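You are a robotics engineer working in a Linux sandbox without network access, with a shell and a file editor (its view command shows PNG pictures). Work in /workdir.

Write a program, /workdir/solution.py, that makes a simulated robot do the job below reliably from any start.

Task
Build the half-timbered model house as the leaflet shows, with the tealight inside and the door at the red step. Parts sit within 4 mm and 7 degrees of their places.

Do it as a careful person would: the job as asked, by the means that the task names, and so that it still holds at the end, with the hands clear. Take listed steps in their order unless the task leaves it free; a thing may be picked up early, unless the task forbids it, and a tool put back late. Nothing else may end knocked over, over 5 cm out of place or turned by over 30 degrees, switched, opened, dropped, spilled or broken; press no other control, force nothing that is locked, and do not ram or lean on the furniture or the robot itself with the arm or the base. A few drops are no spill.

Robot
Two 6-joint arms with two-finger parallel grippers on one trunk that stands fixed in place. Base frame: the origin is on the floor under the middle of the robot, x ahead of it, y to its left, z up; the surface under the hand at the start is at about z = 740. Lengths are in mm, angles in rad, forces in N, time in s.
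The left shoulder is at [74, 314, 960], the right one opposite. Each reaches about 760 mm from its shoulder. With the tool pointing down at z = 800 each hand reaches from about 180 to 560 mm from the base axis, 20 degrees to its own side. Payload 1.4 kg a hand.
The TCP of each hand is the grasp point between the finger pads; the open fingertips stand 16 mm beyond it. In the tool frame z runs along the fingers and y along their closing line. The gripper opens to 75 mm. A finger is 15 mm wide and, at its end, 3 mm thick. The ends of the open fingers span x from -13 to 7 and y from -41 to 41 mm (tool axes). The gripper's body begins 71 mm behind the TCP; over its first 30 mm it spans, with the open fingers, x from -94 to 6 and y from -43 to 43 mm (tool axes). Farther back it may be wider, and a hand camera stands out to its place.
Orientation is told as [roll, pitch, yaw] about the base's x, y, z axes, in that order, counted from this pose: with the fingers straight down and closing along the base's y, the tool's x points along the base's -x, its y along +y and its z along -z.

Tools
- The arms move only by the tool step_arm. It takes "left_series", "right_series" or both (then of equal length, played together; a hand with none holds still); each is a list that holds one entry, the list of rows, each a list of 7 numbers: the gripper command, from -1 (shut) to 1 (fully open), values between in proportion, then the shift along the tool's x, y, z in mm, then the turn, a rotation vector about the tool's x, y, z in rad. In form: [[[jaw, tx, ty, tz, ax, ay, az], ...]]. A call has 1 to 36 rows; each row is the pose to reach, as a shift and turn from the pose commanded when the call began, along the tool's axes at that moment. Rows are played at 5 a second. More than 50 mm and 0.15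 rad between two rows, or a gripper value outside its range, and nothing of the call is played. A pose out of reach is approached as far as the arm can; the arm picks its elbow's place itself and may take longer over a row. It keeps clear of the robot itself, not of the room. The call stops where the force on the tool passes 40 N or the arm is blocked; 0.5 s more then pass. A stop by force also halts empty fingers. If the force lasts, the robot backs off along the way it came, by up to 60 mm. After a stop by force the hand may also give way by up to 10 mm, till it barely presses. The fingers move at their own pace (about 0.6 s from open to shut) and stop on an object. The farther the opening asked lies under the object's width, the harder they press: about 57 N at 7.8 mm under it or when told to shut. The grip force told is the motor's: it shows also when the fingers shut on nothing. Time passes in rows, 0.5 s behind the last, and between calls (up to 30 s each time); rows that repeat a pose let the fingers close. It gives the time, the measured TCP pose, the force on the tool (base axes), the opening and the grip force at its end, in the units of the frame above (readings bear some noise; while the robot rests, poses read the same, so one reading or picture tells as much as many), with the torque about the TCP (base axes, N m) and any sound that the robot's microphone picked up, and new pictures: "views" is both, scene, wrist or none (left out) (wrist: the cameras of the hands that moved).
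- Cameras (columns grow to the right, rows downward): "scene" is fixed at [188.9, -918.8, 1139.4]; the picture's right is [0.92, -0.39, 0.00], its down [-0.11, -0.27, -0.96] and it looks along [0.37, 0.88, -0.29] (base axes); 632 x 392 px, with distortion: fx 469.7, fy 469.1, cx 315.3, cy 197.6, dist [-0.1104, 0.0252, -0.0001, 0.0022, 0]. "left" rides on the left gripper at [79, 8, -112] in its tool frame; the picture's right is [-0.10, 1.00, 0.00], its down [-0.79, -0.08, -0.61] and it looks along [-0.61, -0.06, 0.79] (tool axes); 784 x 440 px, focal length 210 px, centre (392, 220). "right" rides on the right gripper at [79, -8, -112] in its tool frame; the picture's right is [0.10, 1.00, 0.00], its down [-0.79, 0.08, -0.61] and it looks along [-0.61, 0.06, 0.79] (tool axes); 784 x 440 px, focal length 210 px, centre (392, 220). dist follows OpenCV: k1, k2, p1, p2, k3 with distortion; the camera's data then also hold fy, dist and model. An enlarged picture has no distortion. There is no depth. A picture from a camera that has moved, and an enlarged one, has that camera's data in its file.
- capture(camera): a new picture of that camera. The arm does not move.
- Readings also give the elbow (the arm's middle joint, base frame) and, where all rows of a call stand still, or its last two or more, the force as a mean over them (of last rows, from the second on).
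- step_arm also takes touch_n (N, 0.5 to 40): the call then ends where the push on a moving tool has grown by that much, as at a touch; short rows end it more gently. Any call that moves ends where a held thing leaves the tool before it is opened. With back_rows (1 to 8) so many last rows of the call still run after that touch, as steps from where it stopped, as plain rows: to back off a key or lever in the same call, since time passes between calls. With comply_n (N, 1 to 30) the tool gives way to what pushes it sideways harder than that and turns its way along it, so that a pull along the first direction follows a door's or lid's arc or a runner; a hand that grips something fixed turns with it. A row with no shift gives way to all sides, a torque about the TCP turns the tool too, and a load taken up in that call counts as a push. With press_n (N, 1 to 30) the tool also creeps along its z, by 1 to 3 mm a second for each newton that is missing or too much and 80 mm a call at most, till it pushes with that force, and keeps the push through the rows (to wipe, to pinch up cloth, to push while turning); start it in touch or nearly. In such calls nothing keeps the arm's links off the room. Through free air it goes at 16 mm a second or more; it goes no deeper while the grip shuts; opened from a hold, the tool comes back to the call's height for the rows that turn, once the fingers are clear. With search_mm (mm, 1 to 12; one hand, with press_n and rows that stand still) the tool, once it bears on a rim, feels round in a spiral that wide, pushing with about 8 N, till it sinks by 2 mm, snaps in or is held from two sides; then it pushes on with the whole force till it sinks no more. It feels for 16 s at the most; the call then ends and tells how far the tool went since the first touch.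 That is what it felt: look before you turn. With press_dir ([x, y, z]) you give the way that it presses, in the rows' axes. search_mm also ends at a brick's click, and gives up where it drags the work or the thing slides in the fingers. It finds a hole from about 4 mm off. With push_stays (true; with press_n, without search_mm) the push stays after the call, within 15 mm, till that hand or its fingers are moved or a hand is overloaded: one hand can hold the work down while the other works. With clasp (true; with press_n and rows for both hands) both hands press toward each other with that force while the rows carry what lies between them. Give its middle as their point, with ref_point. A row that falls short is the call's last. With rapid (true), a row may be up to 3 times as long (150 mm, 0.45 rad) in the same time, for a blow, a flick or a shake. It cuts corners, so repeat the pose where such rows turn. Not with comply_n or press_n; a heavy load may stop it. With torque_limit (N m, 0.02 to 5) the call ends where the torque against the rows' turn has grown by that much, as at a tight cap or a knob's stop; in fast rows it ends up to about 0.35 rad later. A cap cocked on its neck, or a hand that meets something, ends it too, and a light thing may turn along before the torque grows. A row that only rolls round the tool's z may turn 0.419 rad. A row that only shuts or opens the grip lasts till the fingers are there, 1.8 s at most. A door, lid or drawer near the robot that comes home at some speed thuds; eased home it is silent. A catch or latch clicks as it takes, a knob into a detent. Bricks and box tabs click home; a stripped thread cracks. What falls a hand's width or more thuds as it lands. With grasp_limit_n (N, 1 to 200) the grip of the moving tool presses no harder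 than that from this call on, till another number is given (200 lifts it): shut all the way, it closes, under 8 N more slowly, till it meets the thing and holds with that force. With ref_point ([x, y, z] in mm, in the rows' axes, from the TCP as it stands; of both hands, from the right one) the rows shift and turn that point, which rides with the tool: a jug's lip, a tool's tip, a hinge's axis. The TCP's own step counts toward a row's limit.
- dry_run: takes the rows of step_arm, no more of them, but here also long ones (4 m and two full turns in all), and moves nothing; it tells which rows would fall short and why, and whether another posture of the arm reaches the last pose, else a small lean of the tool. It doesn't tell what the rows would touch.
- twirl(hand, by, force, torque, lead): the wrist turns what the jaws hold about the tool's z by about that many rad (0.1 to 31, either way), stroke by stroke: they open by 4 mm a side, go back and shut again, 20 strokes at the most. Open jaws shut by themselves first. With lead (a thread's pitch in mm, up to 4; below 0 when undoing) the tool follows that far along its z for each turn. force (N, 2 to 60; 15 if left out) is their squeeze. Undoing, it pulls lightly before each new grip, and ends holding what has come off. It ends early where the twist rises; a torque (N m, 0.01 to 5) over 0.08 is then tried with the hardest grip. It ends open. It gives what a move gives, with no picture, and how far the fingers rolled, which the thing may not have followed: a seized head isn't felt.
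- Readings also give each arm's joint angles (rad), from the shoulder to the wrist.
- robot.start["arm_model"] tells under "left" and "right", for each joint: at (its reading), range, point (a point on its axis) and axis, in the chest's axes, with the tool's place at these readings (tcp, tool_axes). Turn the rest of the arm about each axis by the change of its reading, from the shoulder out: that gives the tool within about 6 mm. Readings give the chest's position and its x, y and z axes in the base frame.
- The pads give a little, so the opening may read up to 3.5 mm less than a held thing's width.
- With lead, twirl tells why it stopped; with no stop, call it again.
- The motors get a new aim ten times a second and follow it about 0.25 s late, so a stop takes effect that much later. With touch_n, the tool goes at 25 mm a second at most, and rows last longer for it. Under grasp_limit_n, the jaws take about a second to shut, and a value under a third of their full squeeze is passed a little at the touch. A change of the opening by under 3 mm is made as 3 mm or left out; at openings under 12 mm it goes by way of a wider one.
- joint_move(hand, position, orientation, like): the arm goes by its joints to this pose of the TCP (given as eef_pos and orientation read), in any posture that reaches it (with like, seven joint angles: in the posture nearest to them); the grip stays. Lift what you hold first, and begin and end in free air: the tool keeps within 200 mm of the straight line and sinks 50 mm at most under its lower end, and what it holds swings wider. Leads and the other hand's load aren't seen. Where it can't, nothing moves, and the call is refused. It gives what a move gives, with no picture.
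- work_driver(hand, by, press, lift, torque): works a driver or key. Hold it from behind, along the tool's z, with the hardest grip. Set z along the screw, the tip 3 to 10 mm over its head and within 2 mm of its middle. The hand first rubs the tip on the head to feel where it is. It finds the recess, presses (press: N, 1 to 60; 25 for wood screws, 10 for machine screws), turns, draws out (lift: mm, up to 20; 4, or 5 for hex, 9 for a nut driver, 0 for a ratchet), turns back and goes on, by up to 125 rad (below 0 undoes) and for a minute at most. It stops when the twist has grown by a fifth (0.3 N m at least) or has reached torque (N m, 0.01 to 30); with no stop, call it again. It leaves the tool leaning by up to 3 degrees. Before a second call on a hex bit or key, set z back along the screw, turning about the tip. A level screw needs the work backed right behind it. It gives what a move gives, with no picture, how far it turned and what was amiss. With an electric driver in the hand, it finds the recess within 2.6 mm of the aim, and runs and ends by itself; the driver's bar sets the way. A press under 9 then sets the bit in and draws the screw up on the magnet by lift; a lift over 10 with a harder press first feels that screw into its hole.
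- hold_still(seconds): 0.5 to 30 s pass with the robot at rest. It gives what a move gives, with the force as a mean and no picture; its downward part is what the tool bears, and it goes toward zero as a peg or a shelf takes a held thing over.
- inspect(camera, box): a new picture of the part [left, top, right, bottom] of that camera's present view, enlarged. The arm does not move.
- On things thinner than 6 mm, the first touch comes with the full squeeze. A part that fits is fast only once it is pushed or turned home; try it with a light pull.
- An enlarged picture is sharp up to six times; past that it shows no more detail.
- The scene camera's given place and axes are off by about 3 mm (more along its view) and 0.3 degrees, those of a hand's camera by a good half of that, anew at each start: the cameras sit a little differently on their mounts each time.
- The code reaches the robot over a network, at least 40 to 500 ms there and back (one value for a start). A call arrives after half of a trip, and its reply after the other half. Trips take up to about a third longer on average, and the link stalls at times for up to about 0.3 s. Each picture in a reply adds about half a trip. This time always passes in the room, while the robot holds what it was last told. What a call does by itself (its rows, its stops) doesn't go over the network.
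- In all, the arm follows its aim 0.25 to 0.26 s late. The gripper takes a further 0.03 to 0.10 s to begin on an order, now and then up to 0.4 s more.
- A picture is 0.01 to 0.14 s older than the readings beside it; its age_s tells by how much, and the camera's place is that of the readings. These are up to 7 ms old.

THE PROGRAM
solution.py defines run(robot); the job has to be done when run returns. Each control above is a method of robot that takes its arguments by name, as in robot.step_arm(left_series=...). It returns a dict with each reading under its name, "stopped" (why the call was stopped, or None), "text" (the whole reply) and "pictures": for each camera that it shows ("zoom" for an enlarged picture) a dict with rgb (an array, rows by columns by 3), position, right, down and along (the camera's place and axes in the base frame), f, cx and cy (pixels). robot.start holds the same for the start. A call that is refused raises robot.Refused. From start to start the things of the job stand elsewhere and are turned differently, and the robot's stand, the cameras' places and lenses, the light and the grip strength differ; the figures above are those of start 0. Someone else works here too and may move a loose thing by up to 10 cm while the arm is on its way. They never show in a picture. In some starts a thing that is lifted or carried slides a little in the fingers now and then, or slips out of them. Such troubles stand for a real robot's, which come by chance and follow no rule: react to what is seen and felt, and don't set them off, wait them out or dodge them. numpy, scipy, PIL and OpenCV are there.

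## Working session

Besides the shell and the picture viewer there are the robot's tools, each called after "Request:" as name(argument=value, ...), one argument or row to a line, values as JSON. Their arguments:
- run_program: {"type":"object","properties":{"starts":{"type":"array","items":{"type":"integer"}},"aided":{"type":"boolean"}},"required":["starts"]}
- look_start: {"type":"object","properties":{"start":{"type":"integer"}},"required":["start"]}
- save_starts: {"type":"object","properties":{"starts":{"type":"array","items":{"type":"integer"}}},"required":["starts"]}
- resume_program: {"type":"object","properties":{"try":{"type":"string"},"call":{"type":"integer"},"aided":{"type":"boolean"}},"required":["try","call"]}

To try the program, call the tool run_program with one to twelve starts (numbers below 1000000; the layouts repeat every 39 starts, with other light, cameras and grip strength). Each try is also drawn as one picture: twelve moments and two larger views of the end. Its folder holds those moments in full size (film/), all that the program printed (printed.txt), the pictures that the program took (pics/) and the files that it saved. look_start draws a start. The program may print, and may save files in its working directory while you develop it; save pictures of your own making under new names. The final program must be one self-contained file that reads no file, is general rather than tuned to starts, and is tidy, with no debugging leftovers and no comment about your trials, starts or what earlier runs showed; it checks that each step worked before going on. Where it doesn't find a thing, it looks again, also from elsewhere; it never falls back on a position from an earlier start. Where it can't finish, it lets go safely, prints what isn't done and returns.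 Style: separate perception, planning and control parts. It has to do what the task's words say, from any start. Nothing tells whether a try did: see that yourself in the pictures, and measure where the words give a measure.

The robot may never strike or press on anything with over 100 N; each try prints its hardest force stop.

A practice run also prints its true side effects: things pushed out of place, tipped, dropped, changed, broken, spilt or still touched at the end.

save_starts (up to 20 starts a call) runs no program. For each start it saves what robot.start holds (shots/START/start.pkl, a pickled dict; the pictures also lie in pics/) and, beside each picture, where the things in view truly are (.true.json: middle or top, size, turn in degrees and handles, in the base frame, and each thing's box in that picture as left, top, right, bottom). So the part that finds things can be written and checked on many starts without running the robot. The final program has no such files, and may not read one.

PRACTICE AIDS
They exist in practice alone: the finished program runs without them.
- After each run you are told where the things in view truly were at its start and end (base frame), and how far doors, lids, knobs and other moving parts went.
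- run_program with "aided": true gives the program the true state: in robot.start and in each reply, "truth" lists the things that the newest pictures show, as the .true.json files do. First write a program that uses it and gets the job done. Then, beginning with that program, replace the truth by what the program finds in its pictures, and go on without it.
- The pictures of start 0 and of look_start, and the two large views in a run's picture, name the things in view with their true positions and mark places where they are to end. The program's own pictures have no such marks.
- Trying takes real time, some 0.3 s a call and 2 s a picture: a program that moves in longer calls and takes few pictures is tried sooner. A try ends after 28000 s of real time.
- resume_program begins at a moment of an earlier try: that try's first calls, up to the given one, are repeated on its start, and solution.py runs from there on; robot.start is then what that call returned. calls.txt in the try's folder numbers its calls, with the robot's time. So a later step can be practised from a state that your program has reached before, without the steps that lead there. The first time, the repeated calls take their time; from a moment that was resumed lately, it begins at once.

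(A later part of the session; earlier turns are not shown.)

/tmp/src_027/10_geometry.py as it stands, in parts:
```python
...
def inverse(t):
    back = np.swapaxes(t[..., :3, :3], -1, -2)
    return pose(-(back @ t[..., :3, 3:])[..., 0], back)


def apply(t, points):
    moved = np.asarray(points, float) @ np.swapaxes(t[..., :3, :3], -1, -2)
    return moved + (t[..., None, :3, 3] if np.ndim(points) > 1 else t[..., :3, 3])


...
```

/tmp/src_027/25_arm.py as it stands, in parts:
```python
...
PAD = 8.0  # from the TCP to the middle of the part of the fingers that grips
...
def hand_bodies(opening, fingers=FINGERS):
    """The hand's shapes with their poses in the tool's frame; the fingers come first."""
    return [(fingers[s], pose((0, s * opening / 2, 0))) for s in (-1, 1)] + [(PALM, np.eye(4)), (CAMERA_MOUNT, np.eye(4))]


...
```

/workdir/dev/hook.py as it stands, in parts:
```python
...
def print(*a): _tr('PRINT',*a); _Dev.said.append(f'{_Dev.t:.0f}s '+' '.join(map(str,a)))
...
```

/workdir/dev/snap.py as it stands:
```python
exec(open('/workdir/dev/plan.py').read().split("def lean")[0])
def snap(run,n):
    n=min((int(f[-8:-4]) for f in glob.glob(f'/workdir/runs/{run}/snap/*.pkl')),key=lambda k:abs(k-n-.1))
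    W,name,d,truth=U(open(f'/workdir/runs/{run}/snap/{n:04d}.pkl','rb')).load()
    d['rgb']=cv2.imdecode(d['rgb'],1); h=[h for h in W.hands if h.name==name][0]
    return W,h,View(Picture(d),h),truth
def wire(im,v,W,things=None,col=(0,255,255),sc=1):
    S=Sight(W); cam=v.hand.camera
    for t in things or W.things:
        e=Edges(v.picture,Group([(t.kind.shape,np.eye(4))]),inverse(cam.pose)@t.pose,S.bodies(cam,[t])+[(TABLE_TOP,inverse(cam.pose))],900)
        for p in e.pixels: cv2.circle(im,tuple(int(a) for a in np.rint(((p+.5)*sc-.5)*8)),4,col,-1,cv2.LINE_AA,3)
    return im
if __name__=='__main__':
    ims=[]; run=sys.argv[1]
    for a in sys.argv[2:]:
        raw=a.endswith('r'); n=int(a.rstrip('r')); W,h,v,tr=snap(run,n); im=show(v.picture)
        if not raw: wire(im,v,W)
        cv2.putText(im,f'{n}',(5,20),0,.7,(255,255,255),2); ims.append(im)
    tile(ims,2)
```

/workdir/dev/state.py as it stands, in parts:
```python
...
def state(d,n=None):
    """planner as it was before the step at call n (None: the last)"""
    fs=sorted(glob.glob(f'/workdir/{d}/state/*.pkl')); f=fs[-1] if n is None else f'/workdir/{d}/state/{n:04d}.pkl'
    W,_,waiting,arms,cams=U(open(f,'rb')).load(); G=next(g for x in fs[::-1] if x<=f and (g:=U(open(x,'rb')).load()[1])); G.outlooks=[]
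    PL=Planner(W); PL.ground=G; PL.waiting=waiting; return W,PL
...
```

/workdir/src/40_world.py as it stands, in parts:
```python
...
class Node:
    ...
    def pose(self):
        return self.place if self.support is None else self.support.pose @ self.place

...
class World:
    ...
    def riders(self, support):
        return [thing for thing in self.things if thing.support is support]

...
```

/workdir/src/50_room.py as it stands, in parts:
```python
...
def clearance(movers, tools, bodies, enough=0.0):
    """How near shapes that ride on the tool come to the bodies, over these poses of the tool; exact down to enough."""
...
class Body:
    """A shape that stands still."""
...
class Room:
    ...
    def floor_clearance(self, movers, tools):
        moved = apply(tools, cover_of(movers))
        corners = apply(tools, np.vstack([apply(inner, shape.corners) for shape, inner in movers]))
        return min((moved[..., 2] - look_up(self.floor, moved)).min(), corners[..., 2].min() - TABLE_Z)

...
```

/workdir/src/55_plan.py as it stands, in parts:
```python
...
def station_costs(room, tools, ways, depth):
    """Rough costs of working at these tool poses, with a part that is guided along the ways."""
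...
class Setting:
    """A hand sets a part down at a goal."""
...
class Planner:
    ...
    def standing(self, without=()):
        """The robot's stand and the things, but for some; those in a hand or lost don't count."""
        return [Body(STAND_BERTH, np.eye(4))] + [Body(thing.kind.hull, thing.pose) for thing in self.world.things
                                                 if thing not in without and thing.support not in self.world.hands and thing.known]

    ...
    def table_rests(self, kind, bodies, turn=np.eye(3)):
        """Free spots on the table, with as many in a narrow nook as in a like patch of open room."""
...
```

```bash
cd /workdir; cat dev/state.py; cat src/50_room.py; awk '$1>=217 && $1<=230' runs/028_start195/trace.txt | cut -c1-150
```

```text
exec(open('/workdir/dev/snap.py').read().split("if __name__")[0])
def state(d,n=None):
    """planner as it was before the step at call n (None: the last)"""
    fs=sorted(glob.glob(f'/workdir/{d}/state/*.pkl')); f=fs[-1] if n is None else f'/workdir/{d}/state/{n:04d}.pkl'
    W,_,waiting,arms,cams=U(open(f,'rb')).load(); G=next(g for x in fs[::-1] if x<=f and (g:=U(open(x,'rb')).load()[1])); G.outlooks=[]
    PL=Planner(W); PL.ground=G; PL.waiting=waiting; return W,PL
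def fp(p): return '(%.0f,%.0f,%.0f y%.0f)'%(*p[:3,3],yaw_of(p)/DEG)
def why(PL,t,goals):
    for tk in PL.takings(t):
        ok=np.flatnonzero(np.isfinite(tk.costs)); good=[k for k in ok[:80] if np.isfinite(tk.check(k).cost)]
        print(t.kind.name,fp(t.pose),tk.room.hand.name,'rough',len(ok),'approach',sum(np.isfinite(x.approach.cost) for x in tk.checked.values()),'good',[(int(k),round(tk.costs[k],1)) for k in good][:8])
        for g in goals:
            S=Settings(tk.room,t.kind,g); ok=np.argwhere(np.isfinite(S.costs))[:80]; good=[(int(k),round(S.costs[u,k],1)) for u,k in ok if np.isfinite(S.check(u,k).cost)]
            print('   set',fp(g.pose),'rough',len(ok),'entry',sum(np.isfinite(x.entry.cost) for x in S.checked.values()),good[:8])
def goals_of(W,kind): return [Goal(W.things[0],pl,kind.depth,True) for st in LEAFLET for k,pl in st if k is kind]
# ======================================================================
# Planning: keeping clear of things
# ======================================================================

TRAVEL_GAP = 15.0
SPARE_GAP = 22.0  # on top of that, where it costs no long detour
LINK_GAP = 55.0
NEAR = 10.0  # clearances beyond this are all as good
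PILLAR = Shape([prism(circle(65, sides=8), -110, 130, HAND)])
STAND_BERTH = Shape([block(*np.c_[STAND.low - 18, STAND.high + 18].ravel(), HAND)])
HAND_BERTH = Shape([block(-135, 140, -85, 85, -180, 55, HAND)])  # what each arm leaves to the other
FINGER_BERTHS = {sign: finger_shape(sign, 20.0) for sign in (-1, 1)}
LINK_BERTH = Shape([prism(circle(88, sides=8), -88, 88, HAND)])
JOINT_WEIGHTS = np.array([450.0, 450.0, 350.0, 250.0, 200.0, 150.0])  # mm of travel for one rad


def raise_to_top(heights, shape, place):
    """Raises a height map to the top of a shape."""
    for solid in shape.solids:
        corners = apply(place, solid.corners)
        (i0, j0), (i1, j1) = cells_of(corners.min(0) - CELL), cells_of(corners.max(0) + CELL) + 1
        normals = solid.planes[:, :3] @ place[:3, :3].T
        offsets = solid.planes[:, 3] + normals @ place[:3, 3] + 0.55 * CELL * np.hypot(*normals[:, :2].T)
        rise = np.where(np.abs(normals[:, 2]) < 1e-6, 1e-6, normals[:, 2])
        levels = (offsets - MAP_POINTS[i0:i1, j0:j1] @ normals[:, :2].T) / rise
        top = levels[..., rise > 0].min(-1, initial=corners[:, 2].max())
        bottom = levels[..., rise < 0].max(-1, initial=corners[:, 2].min())
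        heights[i0:i1, j0:j1] = np.maximum(heights[i0:i1, j0:j1], np.where(top >= bottom, top, 0))


def probe_depth(probing, probed, places):
    """How near the edges of one shape, at these poses in another's frame, come to that other."""
    points = apply(places, probing.probes).reshape(-1, 3)
    points = points[((points > probed.low - NEAR) & (points < probed.high + NEAR)).all(1)]
    return probed.depths(points).min() if len(points) else NEAR


def clearance(movers, tools, bodies, enough=0.0):
    """How near shapes that ride on the tool come to the bodies, over these poses of the tool; exact down to enough."""
    least = NEAR
    for shape, inner in movers:
        places = tools @ inner
        corners = apply(places, shape.corners)
        low, high = corners.min((0, 1)) - NEAR, corners.max((0, 1)) + NEAR
        for body in bodies:
            if (body.low < high).all() and (body.high > low).all():
                within = body.back @ places
                least = min(least, probe_depth(shape, body.shape, within), probe_depth(body.shape, shape, inverse(within)))
                if least < enough:
                    return least
    return least


def cover_of(movers):
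    return np.vstack([apply(inner, shape.cover) for shape, inner in movers])


class Body:
    """A shape that stands still."""

    def __init__(self, shape, place):
        self.shape, self.place, self.back = shape, place, inverse(place)
        corners = apply(place, shape.corners)
        self.low, self.high = corners.min(0), corners.max(0)


class Room:
    """What one arm has to keep clear of: exactly near things, and by height maps on the way.

    In a tight spot, the usual clearances near things are cut by an allowance.
    """

    def __init__(self, hand, floor, bodies, heights=None, allowance=0.0):
        self.hand, self.floor, self.bodies, self.allowance = hand, floor, bodies, allowance
        self.heights = floor.copy() if heights is None else heights
        for body in bodies if heights is None else ():
            raise_to_top(self.heights, body.shape, body.place)

    def including(self, body):
        heights = self.heights.copy()
        raise_to_top(heights, body.shape, body.place)
        return Room(self.hand, self.floor, self.bodies + [body], heights, self.allowance)

    def tightness(self, distance, least):
        return np.inf if distance < least - self.allowance else 1.5 * max(0.0, 1 - distance / NEAR) ** 2

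    def hand_ceiling(self):
        heights = self.heights.copy()
        raise_to_top(heights, PILLAR, pose(arm_base(self.hand.side)))
        return cv2.dilate(heights, disc(TRAVEL_GAP)) + TRAVEL_GAP

    def link_ceiling(self):
        return cv2.dilate(self.heights, disc(LINK_GAP)) + LINK_GAP

    def link_headroom(self, points):
        balls = link_balls(points)
        return (balls[..., 2] - look_up(self.link_ceiling, balls)).min(-1)

    def headroom(self, q, cover):
        """How far the arm, and these points on its tool, stay above what travel has to clear."""
        points, _, tools = chain(q, self.hand.side)
        moved = apply(tools, cover)
        return np.minimum((moved[..., 2] - look_up(self.hand_ceiling, moved)).min(-1), self.link_headroom(points))

    def floor_clearance(self, movers, tools):
        moved = apply(tools, cover_of(movers))
        corners = apply(tools, np.vstack([apply(inner, shape.corners) for shape, inner in movers]))
        return min((moved[..., 2] - look_up(self.floor, moved)).min(), corners[..., 2].min() - TABLE_Z)

    def way_to_free_air(self, tool, guided, direction, cover, least):
        """Offsets that lead the tool by a guided shift, and then along a direction, into free air."""
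        first = np.linspace(0, 1, 2 + int(np.linalg.norm(guided) / 15))[:, None] * guided
        offsets = np.vstack([first, guided + np.arange(6, 220, 6)[:, None] * direction])
        q = joints_for(shifted(tool, offsets), self.hand.side)
        within = np.cumprod(joint_room(self.hand.reading_for(q)) > 0).sum()
        earliest = len(first) - 1 + int(np.ceil(least / 6))
        if within <= earliest:
            return None
        free = np.flatnonzero(self.headroom(q[earliest:within], cover) >= 0)
        if not len(free) or self.link_headroom(chain(q[0], self.hand.side)[0]) < -8:
            return None
        return offsets[:earliest + free[0] + 1], len(first) - 1

    def stopovers(self, start, goal, rng):
        """Postures through which a route may lead: some over each of its ends, and some at random."""
        side, nodes = self.hand.side, []
        for end in (start, goal):
            tool = forward(end, side)
            outward = unit((tool[:3, 3] - arm_base(side)) * (1, 1, 0))
            offsets = [UP * rise + outward * reach for rise in (40, 90, 150, 220) for reach in (0, -0.7 * rise, 0.5 * rise)]
            nodes += list(joints_for(shifted(tool, offsets), side)) + list(end - np.outer((0.12, 0.3, 0.5), np.eye(6)[1]))
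        shares = np.clip(rng.uniform(-0.4, 1.4, (120, 1)), 0, 1)
        jitter = rng.normal(size=(120, 6)) * [0.15, 0.2, 0.3, 0.3, 0.15, 0.2] + [0, -0.45, 0.1, 0.05, 0, 0]
        nodes = np.vstack([nodes, start + shares * (goal - start) + jitter * rng.uniform(0.4, 1.5, (120, 1))])
        return np.clip(nodes, JOINT_LOW + 0.1, JOINT_HIGH - 0.1)

    def route(self, start, goal, cover, rng):
        """Corners of a path in joint angles, and how deep it dips below the travel clearance."""
        ends = np.array([start, goal])
        allowance = np.minimum(self.headroom(ends, cover), 0)

        def dips(a, b):
            """How far a straight piece lies under the clearance that it needs, and under the one it should have."""
            for spacing in (45, 12):
                q = np.linspace(a, b, int(np.linalg.norm((b - a) * JOINT_WEIGHTS) / spacing) + 3)
                from_ends = np.linalg.norm((q[:, None] - ends) * JOINT_WEIGHTS, axis=2)
                wanted = [np.where(from_ends < 50, allowance, 0).min(1) - 1, np.minimum(0.2 * from_ends.min(1) - 6, SPARE_GAP)]
                lack = np.maximum(wanted - self.headroom(q, cover), 0).max(1)
                if lack[0] > 0:
                    break
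            return lack

        if dips(start, goal).max() < 3:
            return [start, goal], 0.0
        nodes = self.stopovers(start, goal, rng)
        nodes = np.vstack([ends, nodes[self.headroom(nodes, cover) > 8][:60]])
        lengths = np.linalg.norm((nodes[:, None] - nodes) * JOINT_WEIGHTS, axis=2) + 30
        known = {}
        while True:
            previous = dijkstra(lengths, indices=1, return_predecessors=True)[1]
            path = [0]
            while path[-1] != 1:
                path.append(previous[path[-1]])
            edges = [tuple(sorted(edge)) for edge in zip(path, path[1:])]
            fresh = [edge for edge in edges if edge not in known]
            if not fresh:
                return list(nodes[path]), max(known[edge][0] for edge in edges)
            for i, j in fresh:
                known[i, j] = dips(nodes[i], nodes[j])
                lengths[i, j] = lengths[j, i] = lengths[i, j] + known[i, j] @ (400, 8)
 217.2 c99    glide miss [1.1 -0.2 -1.8] w 44.0
 217.2 c99  DONE ridge beam [-2.2 0.0 0.4][0.0 -0.1 -0.0]
 217.2 c99  LAID ridge beam (555,-505,747 y158)
 220.5 c100   travel right 2 [305 -297 1088] w 75.0
 220.5 c100 SEARCH ridge beam (555,-505,747 y158)
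 220.5 c101   view left zoom 4.6
 220.5 c102   view right zoom 2.7
 220.5 c102     fit ridge beam q0.86 n162 [-13.8 -14.0 -0.1][-0.6 -0.4 -1.4] wide 
 220.5 c102     fit ridge beam q0.00 n0 [0.0 0.0 0.0][0.0 0.0 0.0]  
 224.8 c103   travel right 2 [534 -532 889] w 75.0
 224.8 c104   view right zoom 1.8
 224.8 c104     fit ridge beam q0.85 n232 [6.9 -4.9 1.7][0.7 -0.7 1.4]  
 224.8 c104     fit ridge beam q0.90 n277 [13.8 6.3 -5.0][4.4 0.1 2.4] wide 
 229.6 c105   travel right 2 [502 -487 925] w 75.0
 229.6 c106   view right zoom 2.5
 229.6 c106     fit ridge beam q0.75 n323 [1.8 2.2 -4.4][-0.3 0.4 -0.3]  
 229.6 c106     fit ridge beam q0.82 n292 [-2.5 -0.4 -5.5][5.7 0.2 1.4] wide 
 229.6 c106 FOUND ridge beam (564,-509,739 y158) up [0.0 1.0 -0.1]
 229.6 c106 PRINT Setback: test: no handing.
 229.6 c106 PRINT Setback: test: no handing.
 229.6 c106 PRINT Setback: test: no handing.
 229.6 c106 PRINT Setback: test: no handing.
 229.6 c106 PRINT Setback: test: no handing.
```

```bash
cd /workdir && cat src/45_sight.py && cat src/40_world.py
```

```text
# ======================================================================
# Perception: keeping the world up to date from the hands' cameras
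# ======================================================================

WORK_AREA = np.array([[110.0, -700.0], [950.0, 800.0]])
NO_FIT, POOR_FIT, GOOD_FIT, SURE_FIT, PLAIN_FIT = 0.33, 0.4, 0.5, 0.62, 0.72
GOOD_MATCH, SURE_MOVE = 0.3, 55.0
LEAST_DOUBT = spread([0.4] * 3, [0.3 * DEG] * 3)


def in_work_area(points):
    return ((points[:, :2] > WORK_AREA[0]) & (points[:, :2] < WORK_AREA[1])).all(-1)


def settled(kind, place, floors, eye):
    """The pose in which a thing rests on a height map, about where an eye sees it at another pose."""
    for _ in range(2):
        middle, points = apply(place, kind.shape.middle), apply(place, kind.hull.probes)
        levers = np.c_[np.ones(len(points)), points[:, 1] - middle[1], middle[0] - points[:, 0]]
        lows = points[:, 2] - look_up(floors, points)
        rise, *tilt = linprog([1, 0, 0], -levers, lows, bounds=[(None, None), (-0.4, 0.4), (-0.4, 0.4)]).x
        place = shifted(turned_about(place, middle, rot_exp([*tilt, 0])), rise * (eye - middle) / (eye - middle)[2])
    return place


class View:
    """A picture from a hand's camera, with the readings that belong to it."""

    def __init__(self, picture, hand):
        self.picture, self.hand = picture, hand
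        self.readings = hand.read_joints, hand.opening
        if hand.tint is None:
            hand.tint = table_tint(self.picture)

    def colours(self):
        return ColourView(self.picture, self.hand.tint)


class Sight:
    def __init__(self, world):
        self.world = world

    @contextlib.contextmanager
    def through(self, view):
        """Puts the hand where it was for this view, and gives its camera."""
        now = view.hand.read_joints, view.hand.opening
        self.world.take_readings(view.hand, *view.readings)
        yield view.hand.camera
        self.world.take_readings(view.hand, *now)

    def bodies(self, camera, without=()):
        """The robot and the known things, posed in a camera's frame."""
        back = inverse(camera.pose)
        out = [(thing.kind.shape, back @ thing.pose) for thing in self.world.things if thing not in without]
        for hand in self.world.hands:
            out += [(shape, back @ hand.pose @ place) for shape, place in hand_bodies(hand.opening, FINGER_SHADES)
                    if shape is not CAMERA_MOUNT or camera is not hand.camera]
            out += [(LINK_BALL, back @ pose(centre)) for centre in link_balls(chain(hand.joints, hand.side)[0])[:-2]]
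        return out + [(STAND, back)]

    def fit(self, view, thing, covariance=None, alone=False):
        """Fits a thing to a view, alone or with all that stands on it."""
        camera, riders = view.hand.camera, [] if alone else self.world.riders(thing)
        if covariance is None:
            covariance = 1.5 * self.world.doubt(thing, camera) + LEAST_DOUBT
        others = self.bodies(camera, [thing] + riders) + [(TABLE_TOP, inverse(camera.pose))]
        return fit_edges(view.picture, group_of(thing, riders), inverse(camera.pose) @ thing.pose, covariance, others)

    def extent(self, view, thing):
        """How many points on a thing's edges a view should show."""
        with self.through(view):
            return self.fit(view, thing).count

    def belies(self, view, thing, moved):
        """Whether a view shows a thing well where it is believed to be, and far worse at another pose."""
        with self.through(view):
            here, place = self.fit(view, thing), thing.place
            thing.place = place @ inverse(thing.pose) @ moved
            there, thing.place = self.fit(view, thing), place
        return here.count >= 90 and here.quality > max(PLAIN_FIT, there.quality + 0.2)

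    def follow(self, view, thing, leeway=None, least=GOOD_FIT, margin=0.07, alone=False, witnesses=()):
        """Measures a thing near where it is believed to be, or within some leeway unless other views belie that.

        Tells whether it is there; None if too little of it shows.
        """
        with self.through(view) as camera:
            fit = self.fit(view, thing, alone=alone)
            fewest = 90 if least >= SURE_FIT else 30
            if fit.count < fewest:
                return None
            if leeway is not None:
                wide = self.fit(view, thing, self.world.doubt(thing, camera) + leeway + LEAST_DOUBT, alone)
                if (wide.count >= fewest and wide.quality > max(fit.quality + margin, least)
                        and not any(self.belies(other, thing, camera.pose @ wide.place) for other in witnesses)):
                    self.world.loosen(thing, leeway)
                    fit = wide
                elif fit.quality > SURE_FIT and self.world.odds_of_move(thing, camera, fit, leeway) > SURE_MOVE:
                    self.world.loosen(thing, leeway)
            if fit.quality >= least:
                self.world.absorb_fit(thing, camera, fit)
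                return True
        return bool(self.world.riders(thing) and not alone and self.follow(view, thing, leeway, SURE_FIT, margin, True))

    def is_gone(self, views, thing):
        """Whether much of a thing should show in the views, and doesn't."""
        fits = []
        for view in views:
            with self.through(view):
                fits.append(self.fit(view, thing))
            if fits[-1].count >= 90 and fits[-1].quality > NO_FIT:
                return False
        return max(fit.count for fit in fits) >= 150

    def candidates(self, view, thing, templates, allowed, boards):
        with self.through(view) as camera:
            known = self.bodies(camera, [thing] + self.world.riders(thing) + boards)
            floors = [(board.kind.shape, inverse(camera.pose) @ board.pose) for board in boards]
            view.colours.aim(camera.pose, silhouette(view.picture, known, 2), silhouette(view.picture, floors, 2))
            return [(score, place, view, camera.pose[:3, 3]) for template in templates
                    for score, place in view.colours.search(template, allowed)]

    def try_candidate(self, view, thing, place):
        """Fits a thing near a pose that its colours suggest; also gives the match of its colours there."""
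        with self.through(view) as camera:
            self.world.reset(thing, None, place, lying_doubt(thing.kind, place))
            covariance = self.world.doubt(thing, camera)
            middle = thing.kind.shape.middle
            ray = unit(middle - apply(inverse(place), camera.pose[:3, 3]))
            across = (np.eye(3) - np.outer(ray, ray)) @ np.c_[np.eye(3), -skew(middle)]
            told = np.vstack([across / 4.0, np.r_[0, 0, 0, place[2, :3]] * thing.kind.shape.radius / 5.0])
            return self.fit(view, thing, np.linalg.inv(np.linalg.inv(covariance) + told.T @ told))

    def has_room(self, view, thing, fit):
        """Whether a thing can be where a fit puts it, without reaching into others."""
        with self.through(view) as camera:
            others = [Body(each.kind.hull, each.pose) for each in self.world.things
                      if each.known and thing not in (each, each.support) and each.support not in self.world.hands]
            place = camera.pose @ fit.place
        if any(body.shape.depths(apply(body.back @ place, thing.kind.shape.middle)[None]).min() < 0 for body in others):
            return False
        return clearance([(thing.kind.hull, np.eye(4))], place[None], others, -5) >= -5

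    def find(self, views, thing, allowed=in_work_area, boards=(), floors=None):
        """Searches the views for a thing on the table; gives how well it fits, or 0 if it wasn't found.

        With boards and a height map, it may also have fallen over, against something or onto something.
        """
        kind, before, group = thing.kind, (thing.support, thing.place), group_of(thing, self.world.riders(thing))
        levels = {TABLE_Z} | {TABLE_Z + BOARD_TOPS[board.kind] for board in boards}
        templates = [Template(group, kind.lying(turn, level), 2 * np.pi / (len(kind.turns) if turn[2, 2] > 0.99 else 1))
                     for turn in [np.eye(3), *([*kind.falls, *kind.leanings] if boards else ())] for level in sorted(levels)]
        found = [each for view in views for each in self.candidates(view, thing, templates, allowed, list(boards))]
        found.sort(key=lambda each: -each[0])
        best = (0.0,)
        for score, place, view, eye in found[:10 + len(templates)]:
            if score < GOOD_MATCH * (0.85 if boards else 1) or score + 0.8 < best[0]:
                break
            guesses = [place @ pose(rotation=rot_z(turn)) for turn in (0, np.pi)[:1 + (kind in LOPSIDED)]]
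            if boards:
                guesses += [rested for guess in guesses if gap(rested := settled(kind, guess, floors, eye), guess)[1] > 2 * DEG]
            for guess in guesses:
                fit = self.try_candidate(view, thing, guess)
                good = fit.quality > GOOD_FIT if guess[2, 2] > 0.999 else fit.quality > SURE_FIT and fit.count > 60
                if good and score + fit.quality > best[0] and self.has_room(view, thing, fit):
                    best = score + fit.quality, guess, view, fit
        if len(best) == 1:
            self.world.reset(thing, *before, ON_TABLE)
            return 0.0
        _, place, view, fit = best
        with self.through(view) as camera:
            self.world.reset(thing, None, place, lying_doubt(kind, place))
            self.world.absorb_fit(thing, camera, fit)
        for other in views:
            if other is not view:
                self.follow(other, thing, least=GOOD_FIT + 0.1)
        return fit.quality

    def pick_turn(self, views, thing, turns):
        """Turns a thing about its own z to where it explains the most edges."""
        place, merits = thing.place, np.zeros(len(turns))
        for (number, turn), view in itertools.product(enumerate(turns), views):
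            thing.place = place @ pose(rotation=rot_z(turn))
            with self.through(view):
                edges = self.fit(view, thing, spread([0.8] * 3, [1 * DEG] * 3)).edges
            merits[number] += 0 if edges is None else edges.pitch * (edges.found - 0.3).sum() / view.picture.f
        self.world.reset(thing, thing.support, place @ pose(rotation=rot_z(turns[merits.argmax()])), spread([1.5] * 3, [2 * DEG] * 3))


class Camera:
    """Takes enlarged pictures with a hand's camera."""

    def __init__(self, arm):
        self.arm, self.robot, self.world, self.hand = arm, arm.robot, arm.world, arm.hand
        self.full = Picture(self.robot.start["pictures"][self.hand.name])
        self.mount = inverse(forward(self.hand.read_joints, self.hand.side)) @ self.full.told
        self.hand.camera = self.world.add_camera(self.hand, self.mount, spread([2] * 3, [0.2 * DEG] * 3))

    def view(self, box):
        self.arm.come_to_rest()
        picture = Picture(self.robot.inspect(camera=self.hand.name, box=[int(edge) for edge in box])["pictures"]["zoom"])
        self.world.take_readings(self.hand, joints_for(picture.told @ inverse(self.mount), self.hand.side), self.hand.opening)
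        return View(picture, self.hand)

    def wide_view(self):
        width, height = self.full.size
        return self.view(np.array([0.194, 0, 0.806, 0.614]) * (width, height, width, height))

    def view_of(self, points, margin=12.0):
        """A view that just holds some points, with a margin in mm."""
        local = apply(inverse(self.hand.camera.pose), points)
        local[:, 2] = np.maximum(local[:, 2], 30)
        pixels, rims = self.full.project(local), self.full.f * margin / local[:, 2:]
        low, high = np.maximum((pixels - rims).min(0), 0), np.minimum((pixels + rims).max(0), self.full.size)
        half = self.full.size / 2 * np.clip(((high - low) / self.full.size).max(), 1 / 6, 1)
        middle = np.clip((low + high) / 2, half, self.full.size - half)
        return self.view(np.r_[middle - half, middle + half])
# ======================================================================
# Perception: one Kalman filter over the arms' errors and the poses of all things
# ======================================================================

OFFSET_ERROR = np.array([1.5, 3.5, 4.0, 3.0, 2.0, 1.5]) * DEG  # of each joint's reading
FLEX_ERROR = np.array([0.0, 2.0, 2.0, 2.0, 2.0, 0.0]) * DEG  # under the hand's weight
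PLAY_ERROR = np.array([0.2, 0.12, 0.12, 0.12, 0.25, 0.25]) * DEG
ON_TABLE = spread(150, 150, 0.3, 0.1 * DEG, 0.1 * DEG, 1.0)
FALLEN = spread(150, 150, 3.0, 6 * DEG, 6 * DEG, 1.0)


def stands_on_table(kind, place):
    return place[2, 2] > 0.999 and abs(place[2, 3] - TABLE_Z - kind.stand) < 2


def lying_doubt(kind, place):
    """The doubt about a thing that lies somewhere, in its own axes."""
    axes = adjoint(pose(kind.shape.middle, place[:3, :3].T))
    return axes @ (ON_TABLE if stands_on_table(kind, place) else FALLEN) @ axes.T


class Node:
    """A frame with an uncertain pose on its support: the room (None), a hand or a thing."""

    def __init__(self, support, place, slot):
        self.support, self.place, self.slot = support, place, slot

    @property
    def pose(self):
        return self.place if self.support is None else self.support.pose @ self.place

    def jacobian(self, size):
        """How the filter's states move the frame, as twists in the base frame."""
        out = np.zeros((6, size)) if self.support is None else self.support.jacobian(size)
        out[:, self.slot] += adjoint(self.pose)
        return out

    def correct(self, change):
        self.place = self.place @ twist_pose(change[self.slot])


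class Thing(Node):
    def __init__(self, kind, support, place, slot):
        super().__init__(support, place, slot)
        self.kind, self.seat = kind, None  # its goal, once it is built in
        self.futile = set()  # the shoves that hardly moved it
        self.haunts = []  # the seats that it was last taken from and bound for
        self.fumbles = 0  # the tries to set it down since it was taken

    @property
    def built(self):
        return self.seat is not None

    @property
    def known(self):
        return self.pose[2, 3] > 0


class Hand:
    """An arm's readings, and its offsets, flex and play, which lead from them to the truth."""

    def __init__(self, name, slot):
        self.name, self.side, self.slot = name, 1 if name == "right" else -1, slot
        self.errors = np.zeros(18)
        self.support = self.camera = self.tint = None
        self.read_joints, self.opening = np.zeros(6), FULL_OPENING
        self.snags = []  # the tool's poses at which a step went wrong

    def loads(self, q):
        """The lever that the hand's weight has on each joint, in 300 mm."""
        points, axes, tool = chain(q, self.side)
        arms = apply(tool, (-44, 0, -110))[..., None, :] - points
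        return (arms[..., 0] * axes[..., 1] - arms[..., 1] * axes[..., 0]) / 300

    def effects(self, q):
        """The joint errors that each state causes in this posture."""
        return np.hstack([np.eye(6), np.diag(self.loads(q)), np.eye(6)])

    def error_at(self, q):
        return self.errors[:6] + self.loads(q) * self.errors[6:12] + self.errors[12:]

    def reading_for(self, q):
        """What the joints read when they truly stand at these angles."""
        return q - self.error_at(q - self.error_at(q))

    def update(self):
        self.joints = self.read_joints + self.error_at(self.read_joints)
        self.pose = forward(self.joints, self.side)

    def jacobian(self, size):
        points, axes, _ = chain(self.joints, self.side)
        out = np.zeros((6, size))
        out[:, self.slot] = np.vstack([np.cross(points, axes).T, axes.T]) @ self.effects(self.read_joints)
        return out

    def correct(self, change):
        self.errors = self.errors + change[self.slot]
        self.update()


class World:
    def __init__(self):
        self.covariance = np.zeros((0, 0))
        self.nodes, self.things, self.hands = [], [], []

    def new_slot(self, covariance):
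        size = len(self.covariance)
        self.covariance = np.pad(self.covariance, (0, len(covariance)))
        self.covariance[size:, size:] = covariance
        return slice(size, size + len(covariance))

    def add_hand(self, name):
        hand = Hand(name, None)
        covariance = spread(OFFSET_ERROR, FLEX_ERROR, PLAY_ERROR)
        # The tool is turned by degrees, but displaced by some millimetres only.
        for q in (np.array([0.3, 0.4, 1.4, 1.3, 1.57, 0.0]), np.array([0.0, 0.9, 1.1, 0.7, 1.57, 0.0])):
            shift = tool_jacobian(q, hand.side)[:3] @ hand.effects(q)
            spreading = covariance @ shift.T
            covariance -= spreading @ np.linalg.solve(shift @ spreading + 7.0 ** 2 * np.eye(3), spreading.T)
        hand.slot = self.new_slot(covariance)
        self.nodes.append(hand)
        self.hands.append(hand)
        return hand

    def add_camera(self, support, place, covariance):
        self.nodes.append(Node(support, place, self.new_slot(covariance)))
        return self.nodes[-1]

    def add_thing(self, kind, support, place, covariance):
        self.things.append(Thing(kind, support, place, self.new_slot(covariance)))
        self.nodes.append(self.things[-1])
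        return self.things[-1]

    def take_readings(self, hand, joints, opening):
        """After a move, the play in the joints is in part a new one."""
        travel = np.abs(joints - hand.read_joints)
        if travel.max() > 1e-4:
            kept = np.exp(-travel / 0.5 - 0.15 * np.minimum(travel / 0.004, 1))
            play = np.arange(hand.slot.stop - 6, hand.slot.stop)
            self.covariance[play] *= kept[:, None]
            self.covariance[:, play] *= kept
            self.covariance[play, play] += (1 - kept ** 2) * PLAY_ERROR ** 2
            hand.errors[-6:] *= kept
        hand.read_joints, hand.opening = joints, opening
        hand.update()

    def relative_jacobian(self, node, other):
        """How the states move a frame against another, as twists in the frame itself."""
        size = len(self.covariance)
        return adjoint(inverse(node.pose)) @ (node.jacobian(size) - (0 if other is None else other.jacobian(size)))

    def doubt(self, node, other):
        jacobian = self.relative_jacobian(node, other)
        return jacobian @ self.covariance @ jacobian.T

    def loosen(self, node, covariance):
        self.covariance[node.slot, node.slot] += covariance

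    def reset(self, node, support, place, covariance):
        """Forgets what was known of a pose."""
        node.support, node.place = support, place
        self.covariance[node.slot] = self.covariance[:, node.slot] = 0
        self.loosen(node, covariance)

    def hand_over(self, node, support):
        """Lets a thing ride on another support from now on, where it is."""
        change = np.eye(len(self.covariance))
        change[node.slot] = self.relative_jacobian(node, support)
        node.place = node.pose if support is None else inverse(support.pose) @ node.pose
        node.support = support
        self.covariance = change @ self.covariance @ change.T

    def absorb(self, node, other, place, information, pull=None):
        """Takes in a measurement of a frame's pose in another frame."""
        pull = np.zeros(6) if pull is None else pull
        applied = np.zeros(len(self.covariance))
        for _ in range(4):
            jacobian = self.relative_jacobian(node, other)
            believed = node.pose if other is None else inverse(other.pose) @ node.pose
            miss = pose_twist(inverse(believed) @ place) + jacobian @ applied
            spreading = self.covariance @ jacobian.T
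            gain = spreading @ np.linalg.inv(np.eye(6) + information @ jacobian @ spreading)
            change = gain @ (information @ miss + pull) - applied
            for each in self.nodes:
                each.correct(change)
            applied += change
            if np.abs(jacobian @ change * [1, 1, 1, 100, 100, 100]).max() < 1.5:
                break
        self.covariance -= gain @ information @ spreading.T
        self.covariance = (self.covariance + self.covariance.T) / 2

    def absorb_fit(self, thing, camera, fit):
        self.absorb(thing, camera, fit.place, *fit.softened)

    def odds_of_move(self, thing, camera, fit, leeway):
        """How much likelier a fit is if the thing has moved within some leeway, as a logarithm."""
        information, pull = fit.softened
        told = information @ pose_twist(inverse(thing.pose) @ camera.pose @ fit.place) + pull

        def evidence(doubt):
            gain = np.eye(6) + information @ doubt
            return (told @ doubt @ np.linalg.solve(gain, told) - np.log(np.linalg.det(gain))) / 2

        return evidence(self.doubt(thing, camera) + leeway) - evidence(self.doubt(thing, camera))

    def other(self, hand):
        return self.hands[1 - self.hands.index(hand)]

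    def riders(self, support):
        return [thing for thing in self.things if thing.support is support]

    def carriers(self, kind):
        """The built parts on which a kind of part comes to rest."""
        return [thing for thing in self.things if thing.built and kind in CARRIERS and thing.kind is CARRIERS[kind][0]]

    def seat_pose(self, kind, goal):
        """Where a part's goal lies, given how the parts that carry it really stand."""
        carriers = self.carriers(kind) if goal.final else []
        if not carriers:
            return goal.pose
        meant, found = (np.vstack([apply(place, CARRIERS[kind][1]) for place in places])[:, :2] @ (1, 1j)
                        for places in zip(*((each.seat.place, each.place) for each in carriers)))
        turn = np.angle(np.vdot(meant - meant.mean(), found - found.mean()))
        shift = found.mean() - np.exp(1j * turn) * meant.mean()
        return goal.support.pose @ flat_pose(shift.real, shift.imag, 0, turn) @ goal.place


def group_of(thing, riders):
    return Group([(thing.kind.shape, np.eye(4))] + [(rider.kind.shape, rider.place) for rider in riders])
```

```bash
cd /workdir && python3 dev/snap.py 028_start195 102 104 106 106r 2>&1 | tail -n 5; cat > /tmp/a1.py <<'EOF'
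exec(open('/workdir/dev/state.py').read())
for d in ('runs/028_start196','runs/028_start197','runs/028_start201'):
    fs=sorted(glob.glob(f'/workdir/{d}/state/*.pkl')); print(d,[f[-8:-4] for f in fs])
for d,n in (('runs/028_start196',29),('runs/028_start197',28),('runs/028_start201',96)):
    W,PL=state(d,n)
    for h in W.hands:
        for t in W.riders(h):
            k=t.kind; g=inverse(t.place); print(d,h.name,k.name,'pad',apply(g,(0,0,PAD)).round(1),'open',h.opening)
            room=PL.room(h)
            for turn in k.turns:
                rests=PL.table_rests(k,PL.standing(),k.falls[0]@turn[:3,:3])
                costs=np.array([station_costs(room,(r.pose@g)[None],r.way_out,0)[0] for r in rests[:400]])
                ok=np.flatnonzero(np.isfinite(costs)); print(' rests',len(rests),'rough',len(ok))
                for i in ok[:3]:
                    s=Setting(room,k,rests[i],g,h.opening); tool=rests[i].pose@g
                    print('   entry',s.entry.cost,'retreat',s.retreat.cost,'floor',[round(room.floor_clearance(hand_bodies(h.opening+e)[:2],tool[None]),1) for e in (0,11,18)],'part',[round(clearance(hand_bodies(h.opening+e)[:2],tool[None],[Body(k.hull,rests[i].pose)],-9),1) for e in (11,18)])
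EOF
python3 /tmp/a1.py
```

```text
runs/028_start196 ['0010', '0029', '0049', '0075', '0082']
runs/028_start197 ['0010', '0028']
runs/028_start201 ['0011', '0041', '0042', '0051', '0068', '0076', '0096', '0097']
runs/028_start196 left gable pad [-12.1  44.5   6. ] open 11.2
 rests 1185 rough 63
   entry 0.0 retreat inf floor [np.float64(13.8), np.float64(13.3), np.float64(12.9)] part [np.float64(0.1), np.float64(0.1)]
   entry 0.0 retreat inf floor [np.float64(13.8), np.float64(13.3), np.float64(12.9)] part [np.float64(0.1), np.float64(0.1)]
   entry 0.0 retreat inf floor [np.float64(13.8), np.float64(13.3), np.float64(12.9)] part [np.float64(0.1), np.float64(0.1)]
 rests 1149 rough 0
runs/028_start197 left gable pad [-12.4  45.5   6. ] open 10.9
 rests 1163 rough 105
   entry 0.0 retreat inf floor [np.float64(14.0), np.float64(13.5), np.float64(13.2)] part [np.float64(0.3), np.float64(0.3)]
   entry 0.0 retreat inf floor [np.float64(14.0), np.float64(13.5), np.float64(13.2)] part [np.float64(0.3), np.float64(0.3)]
   entry 0.0 retreat inf floor [np.float64(14.0), np.float64(13.5), np.float64(13.2)] part [np.float64(0.3), np.float64(0.3)]
 rests 1185 rough 0
runs/028_start201 left ridge beam pad [-53.6   2.6   8. ] open 26.2
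 rests 1210 rough 51
   entry 0.0 retreat inf floor [np.float64(-0.4), np.float64(-0.4), np.float64(-0.4)] part [np.float64(4.6), np.float64(8.1)]
   entry 0.0 retreat inf floor [np.float64(-0.4), np.float64(-0.4), np.float64(-0.4)] part [np.float64(4.6), np.float64(8.1)]
   entry 0.16250193645003902 retreat inf floor [np.float64(-0.4), np.float64(-0.4), np.float64(-0.4)] part [np.float64(4.6), np.float64(8.1)]
 rests 1264 rough 0
```

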